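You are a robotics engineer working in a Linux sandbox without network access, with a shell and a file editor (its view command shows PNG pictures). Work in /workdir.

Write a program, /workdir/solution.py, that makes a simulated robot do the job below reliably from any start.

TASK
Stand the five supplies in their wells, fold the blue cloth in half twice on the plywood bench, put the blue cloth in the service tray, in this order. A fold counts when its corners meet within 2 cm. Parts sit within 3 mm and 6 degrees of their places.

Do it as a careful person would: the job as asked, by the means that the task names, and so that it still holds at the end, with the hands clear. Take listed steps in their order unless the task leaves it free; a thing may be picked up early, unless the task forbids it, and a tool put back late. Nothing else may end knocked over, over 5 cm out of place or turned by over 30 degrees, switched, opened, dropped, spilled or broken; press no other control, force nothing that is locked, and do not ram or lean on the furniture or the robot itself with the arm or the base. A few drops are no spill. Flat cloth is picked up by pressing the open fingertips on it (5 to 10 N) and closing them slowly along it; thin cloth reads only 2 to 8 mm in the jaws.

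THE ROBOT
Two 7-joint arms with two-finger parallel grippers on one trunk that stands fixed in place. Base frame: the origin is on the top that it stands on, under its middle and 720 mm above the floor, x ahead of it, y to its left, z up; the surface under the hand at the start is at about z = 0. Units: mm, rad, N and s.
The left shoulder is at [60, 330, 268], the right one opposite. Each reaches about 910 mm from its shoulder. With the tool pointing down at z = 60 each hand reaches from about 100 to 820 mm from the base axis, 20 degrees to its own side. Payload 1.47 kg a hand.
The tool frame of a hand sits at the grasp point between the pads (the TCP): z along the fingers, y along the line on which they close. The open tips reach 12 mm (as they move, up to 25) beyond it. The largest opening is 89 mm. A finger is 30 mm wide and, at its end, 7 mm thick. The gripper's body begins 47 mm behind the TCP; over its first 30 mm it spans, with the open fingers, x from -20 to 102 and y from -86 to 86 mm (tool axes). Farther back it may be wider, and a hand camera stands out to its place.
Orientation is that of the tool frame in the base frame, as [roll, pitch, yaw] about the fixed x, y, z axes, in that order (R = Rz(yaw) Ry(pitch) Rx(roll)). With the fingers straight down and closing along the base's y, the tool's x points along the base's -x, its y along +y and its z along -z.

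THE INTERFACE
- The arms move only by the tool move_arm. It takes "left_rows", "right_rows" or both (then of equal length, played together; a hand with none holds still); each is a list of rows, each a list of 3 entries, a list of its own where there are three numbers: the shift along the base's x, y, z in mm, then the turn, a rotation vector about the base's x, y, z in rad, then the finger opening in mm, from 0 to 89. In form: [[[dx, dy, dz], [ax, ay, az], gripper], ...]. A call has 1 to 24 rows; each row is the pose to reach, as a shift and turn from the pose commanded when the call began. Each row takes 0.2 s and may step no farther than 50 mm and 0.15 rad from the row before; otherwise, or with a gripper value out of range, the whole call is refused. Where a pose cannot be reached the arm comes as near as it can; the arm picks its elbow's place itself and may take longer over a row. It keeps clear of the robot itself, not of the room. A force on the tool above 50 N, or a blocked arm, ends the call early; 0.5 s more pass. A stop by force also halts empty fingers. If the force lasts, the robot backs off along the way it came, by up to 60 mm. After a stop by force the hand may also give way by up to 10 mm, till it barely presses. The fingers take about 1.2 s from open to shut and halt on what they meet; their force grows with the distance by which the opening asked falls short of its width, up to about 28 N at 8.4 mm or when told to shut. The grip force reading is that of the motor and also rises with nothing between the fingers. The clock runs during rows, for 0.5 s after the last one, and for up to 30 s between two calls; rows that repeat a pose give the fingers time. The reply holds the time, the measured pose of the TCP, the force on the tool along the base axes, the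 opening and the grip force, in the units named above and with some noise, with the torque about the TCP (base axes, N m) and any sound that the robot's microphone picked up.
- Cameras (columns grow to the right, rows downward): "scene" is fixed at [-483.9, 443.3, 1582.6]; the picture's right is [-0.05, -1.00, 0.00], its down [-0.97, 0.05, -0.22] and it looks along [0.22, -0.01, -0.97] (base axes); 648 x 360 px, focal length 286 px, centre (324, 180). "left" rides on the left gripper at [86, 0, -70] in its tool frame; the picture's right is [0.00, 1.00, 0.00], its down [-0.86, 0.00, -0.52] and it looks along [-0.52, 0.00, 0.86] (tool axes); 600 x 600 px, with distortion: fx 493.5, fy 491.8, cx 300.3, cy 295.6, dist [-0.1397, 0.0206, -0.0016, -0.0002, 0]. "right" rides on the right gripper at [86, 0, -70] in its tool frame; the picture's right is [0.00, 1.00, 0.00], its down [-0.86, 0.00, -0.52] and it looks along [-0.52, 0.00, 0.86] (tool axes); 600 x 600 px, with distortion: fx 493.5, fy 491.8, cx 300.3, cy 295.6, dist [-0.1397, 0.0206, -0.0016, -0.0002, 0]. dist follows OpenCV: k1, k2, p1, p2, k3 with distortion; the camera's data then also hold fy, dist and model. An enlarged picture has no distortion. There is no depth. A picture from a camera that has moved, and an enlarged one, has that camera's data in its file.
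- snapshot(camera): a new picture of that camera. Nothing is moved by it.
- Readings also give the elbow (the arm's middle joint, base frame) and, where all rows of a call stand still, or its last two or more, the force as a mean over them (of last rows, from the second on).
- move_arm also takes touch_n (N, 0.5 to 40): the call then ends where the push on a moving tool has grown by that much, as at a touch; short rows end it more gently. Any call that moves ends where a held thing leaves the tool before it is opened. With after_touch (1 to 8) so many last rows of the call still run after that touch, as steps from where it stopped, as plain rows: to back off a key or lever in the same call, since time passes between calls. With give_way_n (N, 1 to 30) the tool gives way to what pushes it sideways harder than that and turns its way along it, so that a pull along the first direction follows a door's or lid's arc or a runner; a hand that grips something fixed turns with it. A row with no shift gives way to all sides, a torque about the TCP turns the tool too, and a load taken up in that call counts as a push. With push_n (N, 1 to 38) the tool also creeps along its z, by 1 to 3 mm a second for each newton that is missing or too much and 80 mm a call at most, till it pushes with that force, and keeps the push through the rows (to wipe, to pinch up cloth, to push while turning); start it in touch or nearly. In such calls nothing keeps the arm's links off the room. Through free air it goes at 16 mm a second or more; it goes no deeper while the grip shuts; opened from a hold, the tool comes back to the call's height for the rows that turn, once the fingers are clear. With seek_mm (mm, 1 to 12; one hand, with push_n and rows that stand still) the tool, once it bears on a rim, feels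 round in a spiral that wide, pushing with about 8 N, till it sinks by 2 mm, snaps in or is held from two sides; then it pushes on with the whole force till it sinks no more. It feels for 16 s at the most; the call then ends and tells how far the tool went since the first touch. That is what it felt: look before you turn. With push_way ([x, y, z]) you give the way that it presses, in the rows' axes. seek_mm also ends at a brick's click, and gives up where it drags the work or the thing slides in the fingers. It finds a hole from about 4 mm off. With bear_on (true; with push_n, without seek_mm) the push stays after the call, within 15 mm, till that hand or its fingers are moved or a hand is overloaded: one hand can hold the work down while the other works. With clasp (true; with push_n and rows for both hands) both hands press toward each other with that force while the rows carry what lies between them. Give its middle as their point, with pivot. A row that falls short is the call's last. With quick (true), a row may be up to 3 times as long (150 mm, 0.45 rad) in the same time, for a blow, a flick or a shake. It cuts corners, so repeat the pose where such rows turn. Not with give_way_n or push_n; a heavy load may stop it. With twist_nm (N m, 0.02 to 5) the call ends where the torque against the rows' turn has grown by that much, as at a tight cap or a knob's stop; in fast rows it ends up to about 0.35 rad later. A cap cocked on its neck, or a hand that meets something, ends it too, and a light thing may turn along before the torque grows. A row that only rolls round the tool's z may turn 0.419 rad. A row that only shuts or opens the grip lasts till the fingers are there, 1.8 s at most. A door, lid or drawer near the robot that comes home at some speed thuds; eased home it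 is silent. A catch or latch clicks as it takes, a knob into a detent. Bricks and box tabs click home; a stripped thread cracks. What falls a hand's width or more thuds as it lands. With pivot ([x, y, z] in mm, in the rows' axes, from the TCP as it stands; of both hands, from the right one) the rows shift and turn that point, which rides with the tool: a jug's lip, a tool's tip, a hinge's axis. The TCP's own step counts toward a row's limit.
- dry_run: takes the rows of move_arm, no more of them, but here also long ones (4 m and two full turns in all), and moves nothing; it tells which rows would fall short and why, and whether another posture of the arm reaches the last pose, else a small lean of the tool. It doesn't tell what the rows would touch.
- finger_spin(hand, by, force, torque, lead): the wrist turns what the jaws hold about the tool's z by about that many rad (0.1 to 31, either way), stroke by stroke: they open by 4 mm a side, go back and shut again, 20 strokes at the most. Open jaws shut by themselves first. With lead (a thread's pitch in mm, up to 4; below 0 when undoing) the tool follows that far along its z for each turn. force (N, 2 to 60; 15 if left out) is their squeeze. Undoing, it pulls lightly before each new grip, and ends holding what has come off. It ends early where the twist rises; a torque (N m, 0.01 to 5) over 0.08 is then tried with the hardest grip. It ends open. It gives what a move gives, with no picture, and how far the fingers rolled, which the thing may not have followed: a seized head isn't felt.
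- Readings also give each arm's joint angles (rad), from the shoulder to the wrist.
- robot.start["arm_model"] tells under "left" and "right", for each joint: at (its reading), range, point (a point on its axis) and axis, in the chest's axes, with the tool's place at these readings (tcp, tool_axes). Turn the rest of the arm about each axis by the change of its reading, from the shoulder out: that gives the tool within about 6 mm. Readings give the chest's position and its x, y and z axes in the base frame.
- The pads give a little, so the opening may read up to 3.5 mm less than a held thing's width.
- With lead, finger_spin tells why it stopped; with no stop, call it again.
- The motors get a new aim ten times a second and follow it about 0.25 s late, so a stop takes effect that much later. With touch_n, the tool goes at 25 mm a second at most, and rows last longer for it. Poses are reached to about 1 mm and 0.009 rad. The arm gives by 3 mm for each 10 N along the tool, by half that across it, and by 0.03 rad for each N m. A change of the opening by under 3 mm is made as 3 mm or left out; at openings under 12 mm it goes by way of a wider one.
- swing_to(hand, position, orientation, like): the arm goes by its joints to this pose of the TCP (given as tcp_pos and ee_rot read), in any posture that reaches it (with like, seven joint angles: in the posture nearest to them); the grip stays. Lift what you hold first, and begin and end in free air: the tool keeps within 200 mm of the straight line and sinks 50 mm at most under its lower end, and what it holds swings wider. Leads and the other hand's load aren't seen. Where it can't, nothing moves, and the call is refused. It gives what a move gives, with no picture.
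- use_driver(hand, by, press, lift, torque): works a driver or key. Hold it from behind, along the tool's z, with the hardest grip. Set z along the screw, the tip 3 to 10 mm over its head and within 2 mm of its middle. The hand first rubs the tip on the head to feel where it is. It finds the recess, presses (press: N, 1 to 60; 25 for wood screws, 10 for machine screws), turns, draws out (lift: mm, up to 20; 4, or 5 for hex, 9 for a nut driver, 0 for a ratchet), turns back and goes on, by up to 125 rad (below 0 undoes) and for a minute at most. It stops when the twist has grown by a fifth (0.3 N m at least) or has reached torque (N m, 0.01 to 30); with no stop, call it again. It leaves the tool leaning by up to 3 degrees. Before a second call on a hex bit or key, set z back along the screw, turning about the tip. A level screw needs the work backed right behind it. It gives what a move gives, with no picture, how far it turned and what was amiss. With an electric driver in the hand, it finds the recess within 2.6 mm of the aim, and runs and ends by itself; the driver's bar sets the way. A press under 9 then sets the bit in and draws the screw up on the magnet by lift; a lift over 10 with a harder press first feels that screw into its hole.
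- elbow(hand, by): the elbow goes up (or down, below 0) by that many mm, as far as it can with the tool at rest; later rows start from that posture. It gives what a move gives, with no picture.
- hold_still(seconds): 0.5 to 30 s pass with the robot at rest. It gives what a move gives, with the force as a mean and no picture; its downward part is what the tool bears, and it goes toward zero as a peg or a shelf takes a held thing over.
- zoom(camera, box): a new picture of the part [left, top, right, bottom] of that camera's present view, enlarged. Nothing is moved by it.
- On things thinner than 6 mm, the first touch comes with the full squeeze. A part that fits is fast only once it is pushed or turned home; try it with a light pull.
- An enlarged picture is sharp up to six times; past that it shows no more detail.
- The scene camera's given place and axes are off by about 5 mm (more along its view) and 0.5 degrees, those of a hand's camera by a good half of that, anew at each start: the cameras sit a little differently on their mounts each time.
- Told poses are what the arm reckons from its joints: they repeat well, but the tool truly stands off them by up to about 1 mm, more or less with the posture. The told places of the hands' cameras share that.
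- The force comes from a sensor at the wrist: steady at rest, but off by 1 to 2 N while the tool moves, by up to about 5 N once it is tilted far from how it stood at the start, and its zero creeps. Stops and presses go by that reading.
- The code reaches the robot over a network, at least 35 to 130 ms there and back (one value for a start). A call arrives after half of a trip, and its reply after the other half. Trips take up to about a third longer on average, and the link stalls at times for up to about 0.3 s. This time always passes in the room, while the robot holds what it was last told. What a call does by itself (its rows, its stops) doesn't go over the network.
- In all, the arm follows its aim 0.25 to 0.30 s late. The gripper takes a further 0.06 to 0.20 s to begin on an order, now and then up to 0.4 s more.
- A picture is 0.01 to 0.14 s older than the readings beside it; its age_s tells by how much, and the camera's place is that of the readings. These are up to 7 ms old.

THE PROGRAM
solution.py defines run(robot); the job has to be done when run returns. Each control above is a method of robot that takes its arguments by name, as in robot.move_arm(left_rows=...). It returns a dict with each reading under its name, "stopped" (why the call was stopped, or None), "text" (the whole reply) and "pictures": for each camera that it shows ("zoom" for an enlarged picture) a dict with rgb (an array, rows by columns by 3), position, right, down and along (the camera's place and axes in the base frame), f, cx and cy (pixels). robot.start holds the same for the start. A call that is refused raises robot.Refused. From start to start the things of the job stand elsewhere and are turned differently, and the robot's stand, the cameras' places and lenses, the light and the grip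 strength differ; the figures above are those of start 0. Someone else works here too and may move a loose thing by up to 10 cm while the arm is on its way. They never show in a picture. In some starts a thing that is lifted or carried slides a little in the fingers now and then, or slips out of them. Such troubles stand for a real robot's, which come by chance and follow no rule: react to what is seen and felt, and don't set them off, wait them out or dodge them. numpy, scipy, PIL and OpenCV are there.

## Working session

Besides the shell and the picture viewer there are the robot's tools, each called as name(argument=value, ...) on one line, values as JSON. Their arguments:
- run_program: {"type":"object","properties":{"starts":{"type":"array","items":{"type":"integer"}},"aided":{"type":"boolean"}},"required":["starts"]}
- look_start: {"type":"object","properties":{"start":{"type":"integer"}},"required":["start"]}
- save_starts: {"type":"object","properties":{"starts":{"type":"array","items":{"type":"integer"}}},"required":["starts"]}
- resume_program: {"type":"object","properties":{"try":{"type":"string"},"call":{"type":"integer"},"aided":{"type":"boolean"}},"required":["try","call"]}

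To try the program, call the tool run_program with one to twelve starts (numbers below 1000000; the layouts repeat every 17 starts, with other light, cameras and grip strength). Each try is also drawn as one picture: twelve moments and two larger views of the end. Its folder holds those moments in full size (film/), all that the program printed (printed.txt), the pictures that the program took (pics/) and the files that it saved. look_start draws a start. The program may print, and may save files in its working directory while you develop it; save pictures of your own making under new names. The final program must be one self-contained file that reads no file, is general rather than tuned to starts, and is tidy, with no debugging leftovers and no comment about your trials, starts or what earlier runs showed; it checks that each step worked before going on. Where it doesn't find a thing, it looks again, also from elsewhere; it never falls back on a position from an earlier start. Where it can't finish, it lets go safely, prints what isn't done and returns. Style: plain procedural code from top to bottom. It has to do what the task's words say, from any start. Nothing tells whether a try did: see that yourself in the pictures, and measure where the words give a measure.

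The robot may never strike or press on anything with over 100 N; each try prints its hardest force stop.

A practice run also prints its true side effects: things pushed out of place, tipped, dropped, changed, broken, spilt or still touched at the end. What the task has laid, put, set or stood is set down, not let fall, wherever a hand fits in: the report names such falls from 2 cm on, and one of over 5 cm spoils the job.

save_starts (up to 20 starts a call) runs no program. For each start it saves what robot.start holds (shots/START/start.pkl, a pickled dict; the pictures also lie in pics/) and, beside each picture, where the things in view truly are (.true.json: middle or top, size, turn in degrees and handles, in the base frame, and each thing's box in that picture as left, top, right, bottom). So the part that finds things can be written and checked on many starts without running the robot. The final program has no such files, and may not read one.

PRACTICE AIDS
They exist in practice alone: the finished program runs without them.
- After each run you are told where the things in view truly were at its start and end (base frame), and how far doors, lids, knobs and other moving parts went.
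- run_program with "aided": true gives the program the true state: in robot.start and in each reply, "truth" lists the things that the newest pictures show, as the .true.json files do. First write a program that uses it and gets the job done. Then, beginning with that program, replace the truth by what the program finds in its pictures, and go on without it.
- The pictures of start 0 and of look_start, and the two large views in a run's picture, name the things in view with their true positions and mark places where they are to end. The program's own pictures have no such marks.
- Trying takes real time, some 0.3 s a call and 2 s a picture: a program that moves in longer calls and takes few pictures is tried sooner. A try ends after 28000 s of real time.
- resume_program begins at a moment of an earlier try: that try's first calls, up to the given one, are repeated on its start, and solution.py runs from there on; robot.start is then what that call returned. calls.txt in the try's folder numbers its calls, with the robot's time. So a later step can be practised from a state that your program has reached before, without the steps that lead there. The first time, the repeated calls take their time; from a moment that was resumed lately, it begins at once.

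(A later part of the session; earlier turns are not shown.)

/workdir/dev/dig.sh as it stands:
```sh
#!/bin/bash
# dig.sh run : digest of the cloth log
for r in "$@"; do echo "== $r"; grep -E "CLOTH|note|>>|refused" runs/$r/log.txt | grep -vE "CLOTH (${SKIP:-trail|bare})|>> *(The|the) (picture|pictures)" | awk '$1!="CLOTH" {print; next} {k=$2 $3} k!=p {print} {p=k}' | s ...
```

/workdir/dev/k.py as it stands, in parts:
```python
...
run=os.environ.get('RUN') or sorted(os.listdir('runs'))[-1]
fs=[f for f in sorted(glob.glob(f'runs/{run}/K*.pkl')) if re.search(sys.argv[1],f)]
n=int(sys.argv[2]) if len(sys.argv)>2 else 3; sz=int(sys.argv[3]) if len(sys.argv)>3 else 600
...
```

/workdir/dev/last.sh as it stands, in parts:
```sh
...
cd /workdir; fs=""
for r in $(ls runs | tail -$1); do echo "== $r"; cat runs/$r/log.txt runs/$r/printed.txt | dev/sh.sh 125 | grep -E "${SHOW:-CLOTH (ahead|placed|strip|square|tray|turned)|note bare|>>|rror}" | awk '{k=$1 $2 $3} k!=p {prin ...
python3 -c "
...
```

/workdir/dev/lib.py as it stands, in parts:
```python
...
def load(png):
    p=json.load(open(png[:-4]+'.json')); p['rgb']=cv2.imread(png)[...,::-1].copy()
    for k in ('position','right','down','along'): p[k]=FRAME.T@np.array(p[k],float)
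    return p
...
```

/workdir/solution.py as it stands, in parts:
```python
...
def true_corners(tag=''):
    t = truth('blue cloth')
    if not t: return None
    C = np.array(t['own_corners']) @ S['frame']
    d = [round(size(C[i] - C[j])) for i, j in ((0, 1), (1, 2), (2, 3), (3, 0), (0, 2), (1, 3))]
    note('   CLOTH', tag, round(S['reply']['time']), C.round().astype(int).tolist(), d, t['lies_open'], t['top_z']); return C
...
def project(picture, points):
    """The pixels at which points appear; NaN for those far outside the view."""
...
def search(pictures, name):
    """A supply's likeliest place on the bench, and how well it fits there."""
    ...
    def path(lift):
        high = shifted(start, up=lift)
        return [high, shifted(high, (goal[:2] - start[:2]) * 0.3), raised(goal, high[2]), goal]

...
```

```bash
cd /workdir; for s in 17 18 19 22; do W=120 dev/dig.sh 090_start$s | grep -vE "^(camera|row score|C ahead|C way)"; done
```

```text
== 090_start17
C bench 24 [[949,13,4],[880,90,2],[744,71,1],[861,-45,5]] [103,138,165,105,213,136] 0.24 63.0
spread? 189 0.65 0.22 0.53 -0.08 0.07 15 52
pinched right 24.0 3.2
pinched left 24.0 2.3
span 370 385 2.0 3.2
C wide 93 [[962,202,9],[676,89,1],[556,324,5],[659,72,1]] [307,264,272,330,424,24] 0.47 28.0
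spread? 375 -0.07 0.46 0.2 -0.46 -0.47 10 85
pinched right 24.0 0.9
pinched right 30.0 1.7
>> stopped in row 12 (right hand): the held thing left the tool; the commanded pose is now the measured one
span 263 261 2.0 0.3
C wide 143 [[610,264,3],[478,116,9],[553,327,8],[471,98,10]] [198,224,243,217,85,20] 0.24 55.0
spread? 133 -0.25 0.18 0.26 -0.24 -0.01 57 50
pinched right 24.0 2.3
span 245 243 2.0 2.3
C wide 181 [[873,235,2],[790,49,1],[585,43,8],[815,18,2]] [204,205,232,225,347,40] 0.27 48.0
spread? 345 0.51 0.25 0.48 -0.08 0.05 1 5
swing refused [130.  400.  330.    0.2   0.    3.1  36. ] it found no way there; nothing moved
C bench 188 [[873,235,2],[790,49,1],[585,40,1],[815,18,2]] [204,205,232,225,348,40] 0.27 48.0
spread? 349 0.48 0.26 0.54 -0.17 0.02 12 3
pinched right 24.0 2.3
pinched left 24.0 2.0
span 375 390 2.0 2.3
C wide 254 [[952,182,1],[657,110,2],[526,352,15],[670,66,1]] [304,276,320,304,458,45] 0.49 17.0
spread? 436 -0.36 0.47 0.88 -0.0 -0.0 15 5
pinched right 24.0 0.0
pinched right 30.0 0.0
pinched right 36.0 2.0
span 278 276 2.0 2.0
C wide 325 [[889,327,3],[582,306,7],[558,32,13],[863,6,7]] [308,275,306,323,444,411] 0.92 17.0
spread? 332 -0.01 0.9 0.9 0.02 0.06 17 3
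C bench 333 [[889,327,3],[582,306,7],[552,22,14],[860,3,7]] [308,286,308,326,455,411] 0.94 14.0
spread? 331 -0.02 0.94 0.9 0.01 0.07 16 2
== 090_start18
C bench 24 [[799,-47,8],[749,33,1],[629,23,1],[712,-118,9]] [95,121,164,113,184,156] 0.22 60.0
spread? 160 0.02 0.21 0.71 -0.15 -0.27 11 35
pinched right 24.0 2.0
pinched left 24.0 2.0
span 417 432 2.0 2.0
>> stopped in row 4 (right hand): the held thing left the tool; the commanded pose is now the measured one
C wide 92 [[398,104,38],[385,148,338],[370,158,44],[562,161,1]] [303,295,197,177,61,381] 0.16 348.0
spread? 90 -0.08 0.04 0.78 -0.0 0.0 3 25
C bench 102 [[368,89,5],[412,142,47],[342,86,10],[559,163,1]] [81,97,231,206,26,156] 0.21 68.0
spread? 161 -0.02 0.15 0.6 -0.02 0.06 2 22
pinched right 24.0 2.8
pinched left 24.0 2.4
span 241 256 1.6 2.8
>> left hand out of reach,approached as far as the arm can: row 4 (row 4: the arm would meet the other arm; short by 14.
C wide 170 [[514,11,7],[387,188,73],[381,132,351],[369,96,43]] [228,284,310,172,388,98] 0.14 353.0
spread? 88 0.49 0.03 1.0 0.04 0.29 0 5
C bench 179 [[513,7,8],[400,182,21],[387,122,45],[382,124,54]] [209,66,11,182,174,68] 0.16 54.0
spread? 118 0.0 0.14 0.91 0.0 0.0 1 30
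pinched right 24.0 2.8
pinched left 24.0 1.6
span 391 406 1.6 2.4
>> left hand out of reach,approached as far as the arm can: row 4 (row 4: the arm would meet the other arm; short by 19.
C wide 249 [[514,8,1],[362,119,40],[383,139,361],[376,98,41]] [192,322,323,169,405,26] 0.11 361.0
spread? 105 -0.89 0.04 0.99 0.01 -0.23 5 1
C bench 259 [[525,15,4],[383,120,61],[395,143,28],[370,105,56]] [186,42,53,187,185,21] 0.16 66.0
spread? 136 0.0 0.14 0.72 0.0 0.0 0 46
pinched right 24.0 7.2
pinched right 19.0 1.2
C bench 311 [[516,235,1],[530,326,1],[483,282,1],[508,305,7]] [92,64,35,71,58,31] 0.13 72.0
spread? 70 -0.4 0.12 0.97 0.19 -0.18 11 7
pinched right 24.0 3.6
pinched right 19.0 2.0
== 090_start19
C bench 24 [[824,34,3],[764,85,1],[642,72,2],[752,-64,1]] [79,122,175,122,186,150] 0.19 68.0
spread? 186 -0.21 0.18 0.65 -0.19 0.03 12 34
pinched right 24.0 3.5
pinched right 19.0 2.0
pinched left 24.0 2.3
span 364 379 2.0 2.0
C wide 110 [[902,197,1],[592,261,1],[485,349,1],[611,296,13]] [316,139,137,307,443,41] 0.26 33.0
spread? 418 -0.38 0.23 0.86 -0.54 -0.02 7 7
pinched right 24.0 3.5
pinched right 19.0 0.0
pinched right 25.0 1.2
span 387 385 2.0 1.2
C wide 174 [[891,266,14],[590,255,1],[486,349,1],[612,293,12]] [302,140,137,281,413,46] 0.27 26.0
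spread? 398 -0.19 0.25 0.15 -0.0 -0.0 7 1
pinched right 24.0 2.3
span 324 322 2.0 2.3
C wide 216 [[948,35,6],[704,191,7],[536,42,1],[664,122,11]] [289,225,151,297,412,80] 0.31 26.0
spread? 408 -0.04 0.29 0.16 -0.0 -0.0 77 99
C bench 225 [[948,35,6],[704,191,7],[534,45,1],[664,124,11]] [289,225,153,297,414,78] 0.31 26.0
spread? 415 -0.03 0.3 0.15 0.0 0.0 80 100
pinched right 24.0 2.9
swing refused [439.4 303.7 190.9   0.7  -0.    3.1  89. ] it found no way there; nothing moved
pinched left 24.0 2.9
span 366 381 2.9 2.9
C wide 301 [[897,204,4],[607,76,1],[481,356,16],[579,183,30]] [316,308,200,319,443,115] 0.39 30.0
spread? 416 -0.32 0.37 0.21 -0.0 -0.0 11 4
pinched right 24.0 0.9
pinched right 30.0 1.7
>> stopped in row 18 (right hand): the held thing left the tool; the commanded pose is now the measured one
span 261 259 2.9 0.0
== 090_start22
C bench 25 [[873,58,10],[816,120,1],[661,153,2],[786,-29,1]] [85,158,221,123,232,152] 0.23 64.0
spread? 262 -0.22 0.22 0.41 -0.24 0.5 9 66
pinched right 24.0 4.4
pinched right 19.0 1.2
pinched left 24.0 2.4
span 392 407 2.4 0.4
>> stopped in row 3 (right hand): the held thing left the tool; the commanded pose is now the measured one
C wide 114 [[558,244,6],[430,212,64],[419,161,355],[395,209,68]] [144,296,292,178,385,36] 0.13 361.0
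spread? 103 0.29 0.05 1.01 -0.0 -0.0 6 3
>> stopped in row 9 (left hand): the force on the tool passed its limit at 50 N (the readings are from after the stop); 
C bench 124 [[556,242,6],[403,178,5],[426,172,59],[397,168,5]] [165,59,62,176,156,12] 0.2 70.0
spread? 124 0.29 0.15 0.86 0.29 0.3 0 9
pinched right 24.0 0.0
pinched right 30.0 2.4
pinched left 24.0 0.0
>> stopped in row 2 (left hand): the held thing left the tool; the commanded pose is now the measured one
pinched left 30.0 0.0
>> stopped in row 1 (left hand): the held thing left the tool; the commanded pose is now the measured one
pinched left 36.0 2.4
span 289 304 1.6 2.4
C wide 267 [[545,40,6],[786,158,1],[783,255,13],[503,347,1]] [269,97,296,310,321,341] 0.59 47.0
spread? 269 0.12 0.58 0.21 -0.02 -0.23 8 95
pinched right 24.0 2.4
span 284 282 1.6 2.4
>> left hand out of reach,approached as far as the arm can: row 9 (row 9: the arm would meet the other arm; short by 39.
C wide 304 [[854,218,6],[834,370,-172],[524,385,-169],[542,224,41]] [235,310,265,314,410,389] 0.45 60.0
spread? 322 -0.02 0.41 0.99 -0.08 -0.04 2 0
pinched right 24.0 2.4
span 283 281 1.6 2.4
C wide 337 [[855,26,9],[860,337,9],[539,363,1],[544,56,1]] [310,322,308,313,462,423] 0.94 20.0
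spread? 332 -0.07 0.94 0.97 -0.03 -0.01 2 8
```

```bash
cd /workdir; for s in 23 27 28 29 30 31 32 33; do W=105 dev/dig.sh 090_start$s | grep -vE "^(camera|row score|C ahead|C way|spread|swing|bare)"; done
```

```text
== 090_start23
C bench 24 [[890,-41,1],[851,66,1],[735,86,1],[807,-63,2]] [114,118,165,86,200,137] 0.22 69.0
pinched right 24.0 2.3
pinched left 24.0 2.1
span 376 391 2.1 2.3
C wide 90 [[966,194,8],[678,120,1],[539,358,11],[680,66,18]] [297,276,324,313,458,56] 0.46 30.0
pinched right 24.0 0.0
pinched right 30.0 0.0
pinched right 36.0 0.8
pinched right 42.0 2.3
span 273 271 2.1 2.3
C wide 181 [[912,315,4],[581,336,23],[563,38,11],[853,14,19]] [333,298,291,307,446,421] 0.88 23.0
C bench 189 [[912,315,4],[581,337,23],[552,27,5],[855,12,19]] [332,312,304,309,462,425] 0.92 23.0
ahead left [514. 280.] [514.8 283.4] 1.8
ahead right [851. 277.] [853.8 279.1] 3.5
C placed 221 [[851,278,3],[540,270,40],[521,302,2],[856,277,1]] [313,53,335,5,330,318] 0.48 40.0
C strip 231 [[849,292,2],[525,301,9],[521,306,1],[856,281,1]] [325,10,335,12,328,332] 0.49 17.0
sides strip [337. 167. 339. 154.] [1,4,1,1] 55212
pinched right 40.0 5.2
C square 273 [[614,332,3],[628,330,1],[634,332,1],[638,331,2]] [15,6,5,24,20,10] 0.27 18.0
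sides square [175. 178. 171. 172.] [6,12,4,1] 30106
C ready 287 [[733,334,3],[735,321,1],[741,317,1],[742,313,2]] [14,7,5,24,19,11] 0.27 18.0
sides ready [177. 172. 172. 172.] [9,3,1,7] 30057
corner 3.9
C tray 313 [[463,217,13],[473,207,5],[475,202,6],[477,198,7]] [16,5,5,24,20,10] 0.26 22.0
== 090_start27
C bench 24 [[913,2,1],[882,110,2],[750,177,1],[792,-8,1]] [112,148,191,121,239,149] 0.27 65.0
pinched right 24.0 2.9
pinched left 24.0 2.0
span 353 368 2.0 2.4
C wide 88 [[666,61,1],[554,349,1],[646,71,1],[927,185,9]] [309,293,303,289,22,408] 0.47 31.0
pinched right 24.0 1.5
span 274 272 2.0 1.5
C wide 122 [[585,342,3],[567,59,1],[865,25,1],[865,344,5]] [283,300,319,280,423,412] 0.87 19.0
pinched right 24.0 2.0
span 266 264 2.0 2.0
C wide 155 [[583,340,4],[565,59,2],[864,24,1],[862,346,4]] [282,301,322,279,423,413] 0.87 20.0
C bench 163 [[583,340,4],[557,48,9],[864,24,1],[862,346,4]] [293,308,322,279,423,426] 0.89 19.0
pinched right 24.0 0.0
pinched right 30.0 2.4
pinched left 24.0 2.0
span 392 407 2.0 2.0
C wide 251 [[945,190,16],[689,86,6],[532,357,1],[680,68,8]] [276,313,325,291,445,20] 0.5 20.0
pinched right 24.0 0.0
>> stopped in row 2 (right hand): the held thing left the tool; the commanded pose is now the measured on
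pinched right 30.0 0.0
pinched right 36.0 2.0
>> stopped in row 19 (right hand): the held thing left the tool; the commanded pose is now the measured o
span 283 281 2.0 0.9
C wide 320 [[571,286,15],[408,117,5],[535,359,1],[432,105,10]] [235,273,274,228,82,27] 0.24 62.0
pinched right 24.0 0.0
pinched right 30.0 4.0
pinched right 25.0 2.0
>> stopped in row 4 (left hand): the held thing left the tool; the commanded pose is now the measured one
span 214 212 0.0 2.0
== 090_start28
C bench 24 [[842,15,5],[788,96,1],[661,100,1],[718,-66,1]] [98,127,175,148,200,176] 0.21 65.0
pinched right 24.0 4.3
pinched right 19.0 2.0
pinched left 24.0 2.3
span 386 401 2.3 2.0
C wide 108 [[927,189,9],[617,71,1],[485,355,2],[632,59,1]] [331,313,330,322,472,19] 0.5 17.0
pinched right 24.0 0.0
pinched right 30.0 0.8
pinched right 36.0 2.0
span 285 283 2.3 2.0
C wide 182 [[870,344,10],[534,343,8],[534,50,1],[861,29,2]] [336,293,327,315,446,453] 0.93 14.0
C bench 191 [[870,344,10],[534,343,8],[530,34,1],[861,28,2]] [336,309,330,316,460,454] 0.95 13.0
ahead left [501. 282.] [499.3 286.9] 4.7
ahead right [830. 282.] [831.5 285.1] 3.5
C placed 225 [[832,276,3],[513,269,18],[499,293,3],[834,288,1]] [319,33,335,12,334,321] 0.5 18.0
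C strip 235 [[834,278,3],[513,284,15],[499,292,2],[834,288,1]] [321,21,335,10,335,321] 0.5 17.0
sides strip [341. 166. 339. 160.] [4,4,2,1] 56066
pinched right 40.0 4.3
C square 273 [[564,333,7],[569,331,1],[576,332,1],[581,332,3]] [8,8,5,18,14,13] 0.27 19.0
sides square [169. 179. 169. 171.] [1,11,3,2] 29632
C ready 288 [[684,329,7],[684,323,1],[688,316,2],[691,312,3]] [8,8,5,19,14,13] 0.27 19.0
sides ready [178. 169. 171. 170.] [11,2,2,2] 29585
corner 3.9
C tray 316 [[406,223,18],[414,219,5],[415,214,7],[417,211,11]] [16,5,6,18,17,11] 0.26 25.0
== 090_start29
C bench 23 [[914,-97,1],[865,-1,1],[713,6,1],[795,-148,22]] [107,153,176,131,226,164] 0.24 61.0
pinched right 24.0 1.6
pinched left 24.0 2.6
span 402 417 2.6 1.6
C wide 93 [[659,72,3],[545,360,20],[662,89,3],[955,225,9]] [310,295,323,333,17,431] 0.46 22.0
pinched right 24.0 1.9
span 267 265 2.6 1.3
>> stopped in row 10 (right hand): the held thing left the tool; the commanded pose is now the measured o
C wide 129 [[639,327,13],[562,76,19],[576,311,25],[627,412,-73]] [263,236,150,121,66,355] 0.39 32.0
pinched right 24.0 2.6
span 252 250 2.6 2.6
C wide 161 [[837,-6,4],[552,69,16],[537,330,5],[872,312,1]] [296,262,336,319,451,402] 0.83 29.0
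C bench 168 [[834,-8,4],[541,49,22],[537,331,4],[872,312,1]] [300,283,335,323,451,423] 0.85 28.0
ahead left [537. 283.] [534.7 285.4] 3.3
ahead right [868. 266.] [871.  266.7] 2.6
C placed 202 [[875,271,1],[543,290,10],[546,273,17],[858,255,3]] [332,19,313,23,329,317] 0.5 23.0
C strip 211 [[873,274,1],[543,290,9],[544,296,9],[862,258,16]] [331,6,320,24,330,321] 0.51 16.0
sides strip [339. 167. 340. 163.] [4,4,1,2] 56470
pinched right 40.0 5.1
C square 253 [[622,335,2],[626,336,1],[607,331,3],[623,323,26]] [4,20,29,27,16,28] 0.26 26.0
sides square [171. 178. 169. 170.] [1,10,2,1] 29629
C ready 266 [[742,315,2],[744,313,1],[733,328,3],[731,311,25]] [3,19,28,26,16,27] 0.26 25.0
sides ready [177. 170. 170. 170.] [10,1,2,1] 29567
corner 3.5
C tray 293 [[470,201,9],[476,202,5],[466,211,8],[462,195,27]] [8,14,25,20,11,27] 0.26 30.0
== 090_start30
C bench 25 [[917,2,12],[855,78,1],[750,57,1],[795,-110,1]] [99,107,173,167,176,198] 0.23 60.0
pinched right 24.0 2.9
>> stopped in row 2 (left hand): the held thing left the tool; the commanded pose is now the measured one
pinched left 24.0 0.4
pinched left 30.0 2.0
span 378 393 2.0 2.9
C wide 121 [[897,208,1],[572,204,7],[500,349,0],[622,57,1]] [325,161,317,313,421,156] 0.51 24.0
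pinched right 24.0 0.0
pinched right 30.0 1.6
>> stopped in row 17 (right hand): the held thing left the tool; the commanded pose is now the measured o
span 284 282 2.0 0.0
C wide 172 [[547,122,12],[447,221,32],[501,348,0],[390,108,24]] [141,142,265,158,231,126] 0.21 66.0
pinched right 24.0 2.0
span 200 198 2.0 2.0
C wide 202 [[785,42,12],[670,291,4],[543,55,0],[679,283,2]] [274,267,265,263,242,12] 0.26 39.0
C bench 211 [[785,42,12],[670,291,4],[532,37,1],[679,283,2]] [274,288,286,263,253,12] 0.26 39.0
pinched right 24.0 2.9
pinched left 24.0 1.6
span 380 395 1.6 2.9
C wide 273 [[908,192,9],[634,64,1],[504,329,9],[612,67,6]] [303,295,283,322,426,23] 0.46 27.0
pinched right 24.0 0.0
>> stopped in row 2 (right hand): the held thing left the tool; the commanded pose is now the measured on
pinched right 30.0 0.0
pinched right 36.0 2.3
span 276 274 1.6 2.3
== 090_start31
C bench 24 [[897,-4,8],[897,82,1],[737,122,1],[805,-27,10]] [86,165,164,96,204,143] 0.22 64.0
pinched right 24.0 4.0
pinched right 19.0 4.0
pinched right 16.0 2.4
>> stopped in row 20 (right hand): the held thing left the tool; the commanded pose is now the measured o
C bench 107 [[496,146,-713],[511,346,-719],[544,354,-717],[535,350,-719]] [200,34,10,208,213,24] 0.25 -66
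== 090_start32
C bench 23 [[810,63,10],[738,139,1],[630,145,1],[747,-7,2]] [104,108,192,94,198,146] 0.2 67.0
pinched right 24.0 3.3
pinched right 19.0 3.7
pinched right 16.0 2.2
pinched left 24.0 1.9
span 375 390 1.9 2.2
C wide 116 [[911,236,12],[653,218,1],[481,406,9],[617,117,6]] [259,254,320,317,462,108] 0.48 20.0
pinched right 24.0 0.0
pinched right 30.0 1.5
span 272 270 1.9 1.5
C wide 170 [[820,336,1],[539,342,3],[526,47,10],[837,62,1]] [281,296,311,275,412,409] 0.81 24.0
>> stopped in row 2 (right hand): the held thing left the tool; the commanded pose is now the measured on
pinched right 24.0 0.0
pinched right 30.0 3.0
span 254 252 1.9 3.0
C wide 222 [[825,330,1],[547,343,3],[526,47,9],[832,21,1]] [279,297,307,309,412,430] 0.81 25.0
C bench 232 [[825,330,1],[547,343,3],[523,35,7],[831,21,2]] [279,309,308,310,422,430] 0.83 26.0
pinched right 24.0 3.0
>> stopped in row 2 (left hand): the held thing left the tool; the commanded pose is now the measured one
pinched left 24.0 0.0
pinched left 30.0 2.2
span 352 367 2.2 3.0
C wide 312 [[605,129,3],[501,377,3],[629,124,6],[884,249,11]] [269,283,284,304,24,403] 0.45 32.0
pinched right 24.0 2.2
span 268 266 2.2 2.2
== 090_start33
C bench 24 [[892,-20,7],[825,29,1],[675,-10,1],[818,-95,1]] [83,156,167,106,218,125] 0.21 63.0
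pinched right 24.0 3.5
pinched right 19.0 2.5
pinched left 24.0 2.5
span 368 383 2.0 2.5
C wide 109 [[877,192,1],[560,216,1],[492,341,0],[609,226,2]] [318,142,164,270,412,50] 0.24 38.0
pinched right 24.0 2.8
span 376 374 2.0 2.8
C wide 140 [[889,172,1],[557,156,1],[491,346,1],[597,185,3]] [332,202,193,292,435,50] 0.36 36.0
pinched right 24.0 0.0
pinched right 30.0 2.5
span 379 377 2.0 2.5
C wide 189 [[899,182,1],[577,85,1],[489,348,1],[641,78,2]] [336,277,309,277,442,65] 0.46 32.0
C bench 198 [[899,182,1],[577,85,1],[471,344,11],[641,78,2]] [336,280,315,277,458,65] 0.47 28.0
pinched right 24.0 2.8
pinched left 24.0 3.2
span 393 408 2.8 2.5
C wide 278 [[491,344,1],[613,250,1],[915,197,1],[611,276,1]] [154,307,314,138,449,26] 0.28 28.0
pinched right 24.0 2.5
span 297 295 2.8 2.5
C wide 313 [[538,46,1],[651,172,1],[961,94,7],[750,165,3]] [169,319,223,243,426,99] 0.41 29.0
pinched right 24.0 0.0
pinched right 30.0 1.2
span 336 334 2.8 1.2
```

```bash
cd /workdir; grep -n "^def pinch_tip" -A32 runs/071_start0/solution.py; grep -n "^def pinch(" -A16 runs/071_start0/solution.py; for s in 0 1 2 3 4 5 6 7 8 9 10 11 15; do [ -d runs/071_start$s ] && (echo -n "$s: "; dev/dig.sh 071_start$s | grep -E "^(pinch|span|>>)" | cut -c1-40 | tr '\n' ';'; echo); done
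```

```text
1113:def pinch_tip(hand, tip, depth=30, push=8):
1114-    """Pinches the cloth near a tip, as nearly along its middle line as the reach allows."""
1115-    place, inward, _ = tip
1116-    at, outward = place + inward * depth, unit(place - shoulder(hand))
1117-    for share in (0, 0.2, 0.5, 1, 3):
1118-        ridge = unit(inward + outward * np.sign(outward @ inward) * share) * (1 if hand == 'right' else -1)
1119-        p = pinch_pose(hand, at, ridge, 36)
1120-        if size(p[3:5]) < 42 * DEG:
1121-            break
1122-    travel(hand, shifted(p, up=110))
1123-    press_down({hand: p}, push)
1124-    press({hand: [shifted(pose(hand), grip=width) for width in closing(36)]}, push)
1125-    note_hold(hand)
1126-    move({hand: [shifted(pose(hand), up=14)]})
1127-    note('   note pinched', hand, opening(hand))  #DBG
1128-    if not holds_cloth(hand):
1129-        let_go(hand)
1130-    return holds_cloth(hand)
1131-
1132-
1133-def pinch_top_layer(tip):
1134-    """Pinches only the uppermost layer at a tip with the right hand."""
1135-    for depth, push in ((38, 8), (38, 12), (44, 8), (34, 12)):
1136-        if holds_cloth('right'):
1137-            let_go('right')
1138-        if pinch_tip('right', tip, depth, push) and opening('right') < 3.6:
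1139-            break
1140-    return holds_cloth('right')
1141-
1142-
1143-def park_left():
1144-    travel('left', make_pose('left', (200, 380, 330), np.pi, (20 * DEG, 0), 36))
1145-
0: pinched right 4.2;pinched left 2.7;span 375 390 2.3 3.4;pinched right 2.7;span 279 277 2.3 2.3;
1: pinched right 3.2;pinched left 2.8;span 374 389 2.8 3.2;pinched right 3.6;pinched right 4.1;pinched right 4.1;pinched right 4.1;span 256 254 2.8 4.1;pinched right 4.1;pinched right 3.6;pinched right 3.6;pinched right 3.6;span 257 255 2.8 3.2;pinched right 8.4;pinched left 0.0;pinched left 0.0;pinched right 2.0;
2: pinched right 3.9;pinched left 3.7;span 326 341 3.9 3.9;pinched right 2.1;span 255 253 3.9 2.1;
3: pinched right 3.9;pinched left 2.8;span 323 338 2.8 3.9;pinched right 3.6;pinched right 2.8;span 273 271 2.8 2.8;
4: pinched right 3.6;pinched left 2.3;span 345 360 2.3 3.6;pinched right 2.3;span 273 271 2.1 2.1;
5: pinched right 3.6;pinched left 2.9;span 368 383 2.9 3.6;pinched right 0.0;pinched right 1.1;pinched right 2.1;span 273 271 2.9 2.1;
6: pinched right 3.2;pinched left 2.9;span 349 364 2.9 3.2;>> stopped in row 1 (right hand): the he;pinched right 0.0;pinched right 2.4;span 267 265 2.9 2.4;
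7: pinched right 2.7;pinched left 2.4;span 377 392 2.4 2.7;pinched right 2.7;span 267 265 2.4 1.7;pinched right 2.7;pinched left 4.4;span 298 313 4.1 2.7;pinched right 2.4;span 261 259 4.1 2.4;
8: pinched right 2.8;pinched left 2.4;span 360 375 2.4 2.8;pinched right 2.0;span 275 273 2.4 2.0;
9: pinched right 4.0;pinched left 2.0;span 353 368 2.3 4.0;pinched right 0.7;pinched right 2.9;span 261 259 2.3 2.9;
10: pinched right 2.7;pinched left 6.8;span 348 363 6.8 2.7;pinched right 4.2;pinched right 4.9;pinched right 4.2;pinched right 4.6;span 270 268 7.2 4.6;pinched right 4.2;pinched right 4.6;pinched right 4.2;pinched right 4.2;span 274 272 2.7 4.2;pinched right 4.2;pinched left 2.7;span 236 251 2.3 3.4;pinched right 4.9;pinched right 6.8;pinched right 6.8;pinched right 6.1;span 245 243 2.3 4.9;
15: pinched right 3.4;pinched left 2.3;span 375 390 2.3 3.4;pinched right 2.7;span 257 255 2.3 1.9;>> left hand out of reach,approached as ;>> left hand out of reach,approached as ;>> right hand out of reach,approached as;>> left hand out of reach,approached as ;pinched right 2.7;pinched left 2.7;span 423 438 2.7 1.9;pinched right 4.2;pinched right 4.2;pinched right 4.6;pinched right 4.2;span 279 277 2.7 4.2;pinched right 4.6;pinched right 4.2;pinched right 4.9;pinched right 4.6;span 280 278 1.9 4.2;
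```

```bash
cd /workdir; grep -n "landing" runs/071_start0/solution.py | cut -c1-200; grep -n "^def fold_over" -A26 runs/071_start0/solution.py; cat > dev/zoomc.py <<'E'
import pickle,cv2,numpy as np,glob,sys,os,re
sys.path.insert(0,'.')
import solution as s
# zoomc.py pattern size runs... : crops round the true corners (raw pictures)
pat,R=sys.argv[1],int(sys.argv[2]); rows=[]
for run in sys.argv[3:]:
    ims=[]
    for f in sorted(glob.glob(f'runs/{run}/K*.pkl')):
        if not re.search(pat,f): continue
        d=pickle.load(open(f,'rb')); t=[t for t in d['truth'] if t['name']=='blue cloth' and 'centre' in t]
        if not t: continue
        C=np.array(t[0]['own_corners'])@d['frame']; px=s.project(d['picture'],C); done=[]
        for k in range(4):
            if np.isnan(px[k]).any() or any(np.linalg.norm(C[k]-C[j])<60 for j in done): continue
            done.append(k)
            M=np.array([[300/2/R,0,150-px[k][0]*300/2/R],[0,300/2/R,150-px[k][1]*300/2/R]])
            im=cv2.warpAffine(np.ascontiguousarray(d['picture']['rgb'][...,::-1]),M,(300,300),flags=cv2.INTER_CUBIC)
            for j in range(4):
                if not np.isnan(px[j]).any(): cv2.circle(im,tuple((M@[*px[j],1]).astype(int).tolist()),2,[(0,0,255),(0,255,0),(0,255,255),(255,0,255)][j],-1)
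            cv2.putText(im,run[4:]+' '+os.path.basename(f)[:-4],(4,14),0,0.45,(255,255,255),1); ims.append(im)
    rows+=ims
n=int(os.environ.get('N',5))
while len(rows)%n: rows.append(rows[0]*0)
cv2.imwrite('/tmp/m.png',np.vstack([np.hstack(rows[i:i+n]) for i in range(0,len(rows),n)]))
E
python3 dev/zoomc.py 'strip|square|ready|tray' 70 090_start23 090_start28 090_start29
```

```text
1337:            landing = ((90, 93, 22), (55, 58, 20), (20, 28, 15), (-10, 12, 5), (-10, 7, 0))
1338:            carry_edge([((a + b) / 2 - ahead * back, z, roll) for back, z, roll in landing], heading(b - a), 14)
1323:def fold_over(middle, length, allowed):
1324-    """Hangs the held cloth over the bench's front edge, drags it back onto the bench and lays the held edge on the far one.
1325-
1326-    Where more than is allowed is missing of a far corner, the cloth is laid down unfolded."""
1327-    origin = np.array([S['tray'][0] + 155 + length / 2, S['edge'] + S['edge grips']['left'][0][1]])
1328-    seen = [None]
1329-    if (carry_edge([(middle - V * 70, 220, 0), (origin - V * 100, 340, 0)])
1330-            and carry_edge([(origin + V * v, z, 0) for v, z in ((32, 340), (32, 55), (-200, 55), (-297, 135))])
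1331-            and carry_edge([(origin - V * 228, 135, 22)], step=30)):
1332-        seen = [corner_ahead(hand) for hand in HANDS]
1333-    if None not in seen:
1334-        (a, gap_a), (b, gap_b) = seen
1335-        if max(gap_a, gap_b, abs(size(b - a) - length)) < allowed:
1336-            ahead = across(unit(b - a))
1337-            landing = ((90, 93, 22), (55, 58, 20), (20, 28, 15), (-10, 12, 5), (-10, 7, 0))
1338-            carry_edge([((a + b) / 2 - ahead * back, z, roll) for back, z, roll in landing], heading(b - a), 14)
1339-            take_picture('scene'); true_corners('placed')  #DBG
1340-            open_out(-ahead)
1341-            return True
1342-    carry_edge([(origin + [u, v], z, 0) for u, v, z in ((10, -297, 135), (25, -292, 60), (25, -280, 7))], step=25)
1343-    open_out(V)
1344-    return False
1345-
1346-
1347-def slide(middle, along, goal, turn):
1348-    """Presses on the folded cloth with open fingers, set along a direction, and slides and turns it on the bench."""
1349-    p = make_pose('right', (*middle, 14), heading(along) - 90 * DEG, (0, 0), 89)
```

View /tmp/m.png

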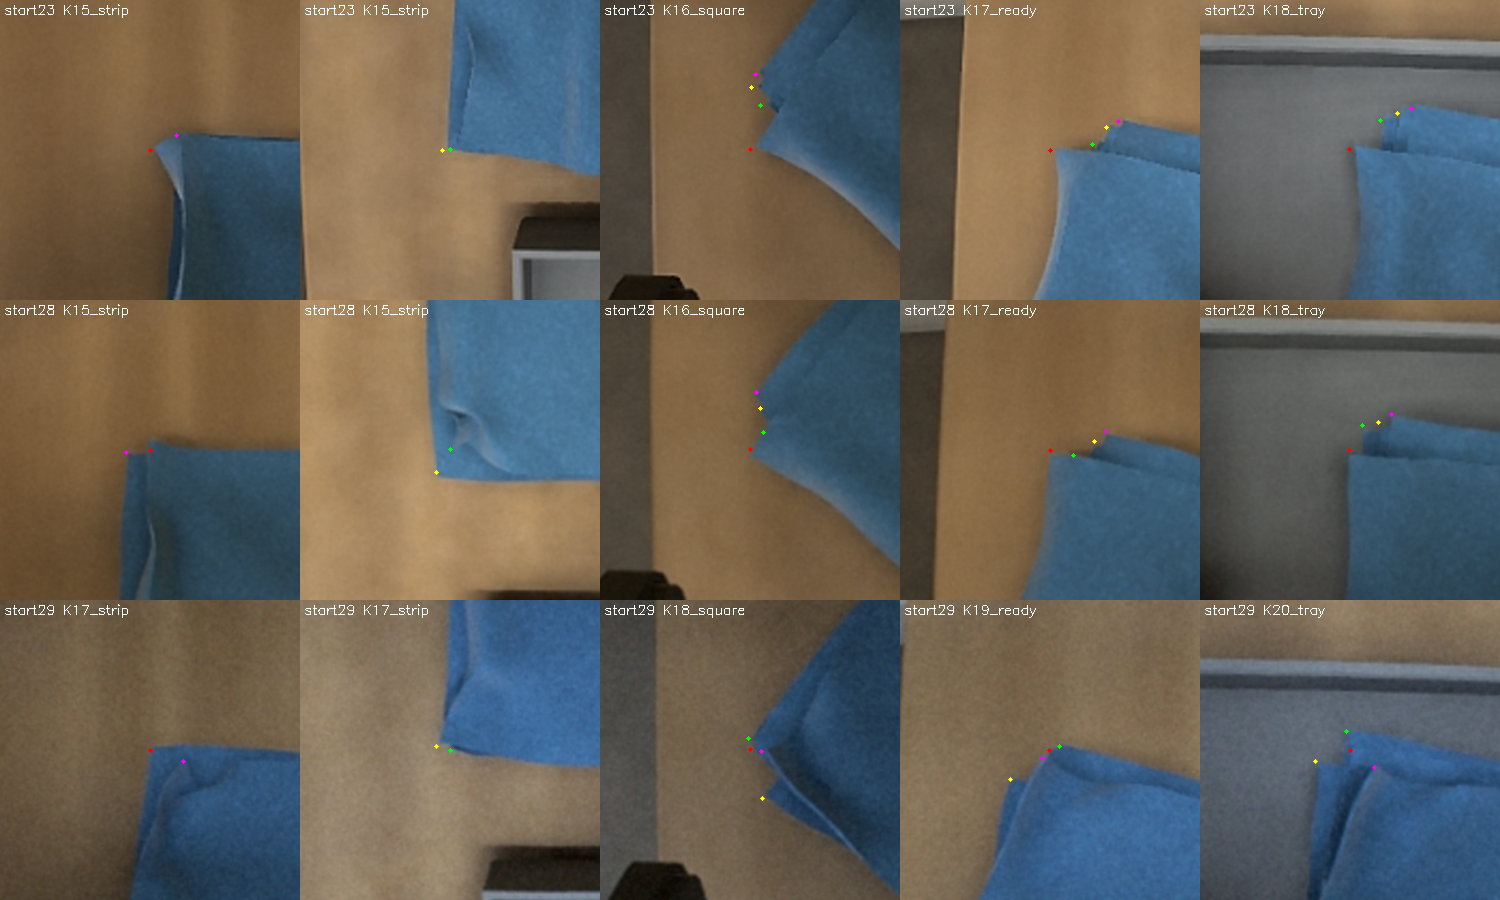

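```bash
cd /workdir; grep -nE -B5 -A3 "would meet" runs/090_start18/log.txt | cut -c1-175 | head -24; echo; grep -nE -B5 -A2 "would meet" runs/090_start22/log.txt | cut -c1-175; echo; grep -nE -B4 -A1 "passed its limit" runs/090_start22/log.txt | cut -c1-175; diff <(sed -n '/^def lay_out_wide/,/^def next_tip/p' runs/071_start0/solution.py) <(sed -n '/^def lay_out_wide/,/^def next_tip/p' src/6_cloth.py)
```

```text
81- 159.3  l [441.  239.8 404.8] l[13.7 -1. ] y180 F[ 0.4 -0.3 -0.1] w1.6 T[ 49.  49. -10.] q[0.8, 0.4, 0.1, 1.0, -0.0, 1.4, 0.1]
82- 159.3  r [666.4 130.9 402.5] l[-0.2 -0.1] y180 F[ 0.3  0.1 -0.4] w2.8 T[-14.  57.   0.] q[-2.2, -0.7, 1.4, 1.3, 0.7, 1.9, 0.2]
83-   note span 241 256 1.6 2.8
84- 161.2  l [412.5 126.2 368.8] l[13.1 -3.5] y169 F[ 0.2 -0.1 -0.3] w1.6 T[28.  0. 30.] q[0.9, 0.3, 0.2, 1.3, -0.1, 1.3, 0.1]
85- 161.2  r [640.   14.5 362.2] l[-5.8 -1.9] y168 F[0.1 0.5 0. ] w2.8 T[-42.  57.   0.] q[-1.8, -0.5, 1.2, 1.7, 0.4, 1.7, 0.3]
86:    >> left hand out of reach, approached as far as the arm can: row 4 (row 4: the arm would meet the other arm; short by 14.0 mm and 0.017 rad)
87- 165.1  r [646.9  31.7 139.6] l[-5.6 -2. ] y167 F[ 0.1 -0.1  0.2] w32.0 T[ 28.  28. -10.] q[-2.1, -0.3, 1.8, 2.2, 0.3, 1.0, 0.5]
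88- 168.2 swing r [597.6 175.2 486.2] l[31.  -0.1] y180 F[ 0.1  0.2 -0.1] w32.0 T[-14.  -0. -20.] q[-0.1, -0.2, 0.3, 1.6, -0.4, 1.4, 1.0]
89- 169.6  r [597.9 175.4 484.8] l[31.4  0. ] y180 F[ 0.1  0.1 -0.1] w88.8 T[ -7.   7. -10.] q[-0.1, -0.2, 0.3, 1.6, -0.4, 1.4, 1.0]
--
125- 237.6  l [438.8 241.1 404.2] l[14.5 -0.8] y180 F[-0.1  0.1  0. ] w1.6 T[  7. -21. -20.] q[0.8, 0.4, 0.1, 1.1, -0.0, 1.4, 0.1]
126- 237.6  r [800.9  68.1 401.4] l[3.5 1.8] y180 F[-0.1 -0.3 -0.3] w2.4 T[78. 35. 10.] q[-2.8, -0.8, 1.6, 0.9, 1.0, 1.9, 0.1]
127-   note span 391 406 1.6 2.4
128- 239.7  l [410.9 130.6 368.9] l[13.7 -3.1] y169 F[ 0.2 -0.4 -0.4] w1.6 T[49. -7. 30.] q[0.9, 0.3, 0.2, 1.3, -0.1, 1.3, 0.1]
129- 239.7  r [775.3 -46.4 361.9] l[1.6 0.9] y168 F[-0.4  0.6 -0.5] w2.4 T[-64.   7.   0.] q[-2.5, -0.5, 1.6, 1.5, 0.5, 1.6, 0.1]
130:    >> left hand out of reach, approached as far as the arm can: row 4 (row 4: the arm would meet the other arm; short by 19.0 mm and 0.035 rad)
131- 243.6  r [782.1 -29.2 139.5] l[1.6 1. ] y167 F[ 0.1 -0.6 -0.2] w32.4 T[99. 28.  0.] q[-2.6, -0.6, 2.0, 1.9, 0.6, 1.0, 0.1]
132- 247.3 swing r [597.6 175.4 485.3] l[31.1  0.1] y180 F[ 0.3  0.3 -0.1] w32.4 T[-14.  28. -20.] q[-0.1, -0.2, 0.3, 1.6, -0.4, 1.4, 1.0]
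133- 248.6  r [597.9 174.7 486.4] l[31. -0.] y180 F[-0.3  0.3 -0.3] w88.8 T[-14. -42. -20.] q[-0.1, -0.2, 0.3, 1.6, -0.4, 1.4, 1.0]

135-   note span 284 282 1.6 2.4
136- 293.5  l [492.7 408.   73.6] l[13.7  2.5] y180 F[ 0.7 -0.1  0. ] w1.6 T[ 21.  35. -20.] q[0.8, 0.8, -0.3, 1.4, 0.4, 0.7, -0.4]
137- 293.5  r [785.9 400.6  74.4] l[15.7 18. ] y180 F[-0.2  0.5 -0.7] w2.4 T[-35.  64. -10.] q[-2.6, -1.3, 2.0, 1.0, 1.3, 1.0, 0.4]
138- 296.4  l [534.1 224.   69.2] l[13.9 -0.7] y215 F[0.2 0.2 0.1] w1.6 T[-21.  21. -40.] q[1.1, 1.0, -0.4, 1.2, 0.5, 0.8, 0.4]
139- 296.4  r [830.6 192.   71.7] l[-0.2  0.1] y145 F[ 0.1  0.6 -0.4] w2.4 T[-42.  42.  10.] q[-2.8, -1.2, 2.1, 1.1, 1.0, 1.3, 0.8]
140:    >> left hand out of reach, approached as far as the arm can: row 9 (row 9: the arm would meet the other arm; short by 39.0 mm and 0.017 rad)
141- 298.9  r [831.4 172.5 139.1] l[0.1 0.1] y145 F[ 0.2  0.2 -0.4] w32.0 T[-35.  35. -10.] q[-2.8, -1.1, 2.0, 1.1, 0.9, 1.4, 0.8]
142- 302.6 swing r [646.7 175.2 485.7] l[31.2  0. ] y180 F[ 0.2  0.2 -0.9] w32.0 T[-35.  -7. -20.] q[-0.3, -0.1, 0.4, 1.5, -0.4, 1.4, 1.0]

59- 114.5  r [647.9 175.2 485.8] l[31.2 -0.1] y180 F[0.4 0.1 0.1] w88.8 T[-0. 71.  0.] q[-0.1, -0.1, 0.3, 1.5, -0.4, 1.4, 1.0]
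60-   CLOTH wide 114 [[558, 244, 6], [430, 212, 64], [419, 161, 355], [395, 209, 68]] [144, 296, 292, 178, 385, 36] 0.13 361.0
61-   note spread? 103 0.29 0.05 1.01 -0.0 -0.0 6 3
62- 117.1  l [444.6 158.   63.8] l[18.2 -3.3] y172 F[-1.2 -1.2  5.6] w7.6 T[-57.  57.  30.] q[1.0, 0.6, -0.0, 1.8, 0.0, 0.4, 0.0]
63:    >> stopped in row 9 (left hand): the force on the tool passed its limit at 50 N (the readings are from after the stop); the commanded pose is now the measured one
64- 119.2  l [441.4 159.2 140.9] l[17.5 -2.5] y172 F[-0.2  0.1  0.4] w31.6 T[-14. -14.   0.] q[1.0, 0.5, -0.0, 1.8, 0.0, 0.6, 0.0]
20c20
<     move_pairs([pair(np.array([tray_u + 205, edge - back]), z, 0, ends) for back, z in ((140, 50), (320, 45), (305, 8))])
---
>     move_pairs([pair(S['work'] + [205, -back], z, 0, ends) for back, z in ((140, 50), (320, 45), (305, 8))])
```

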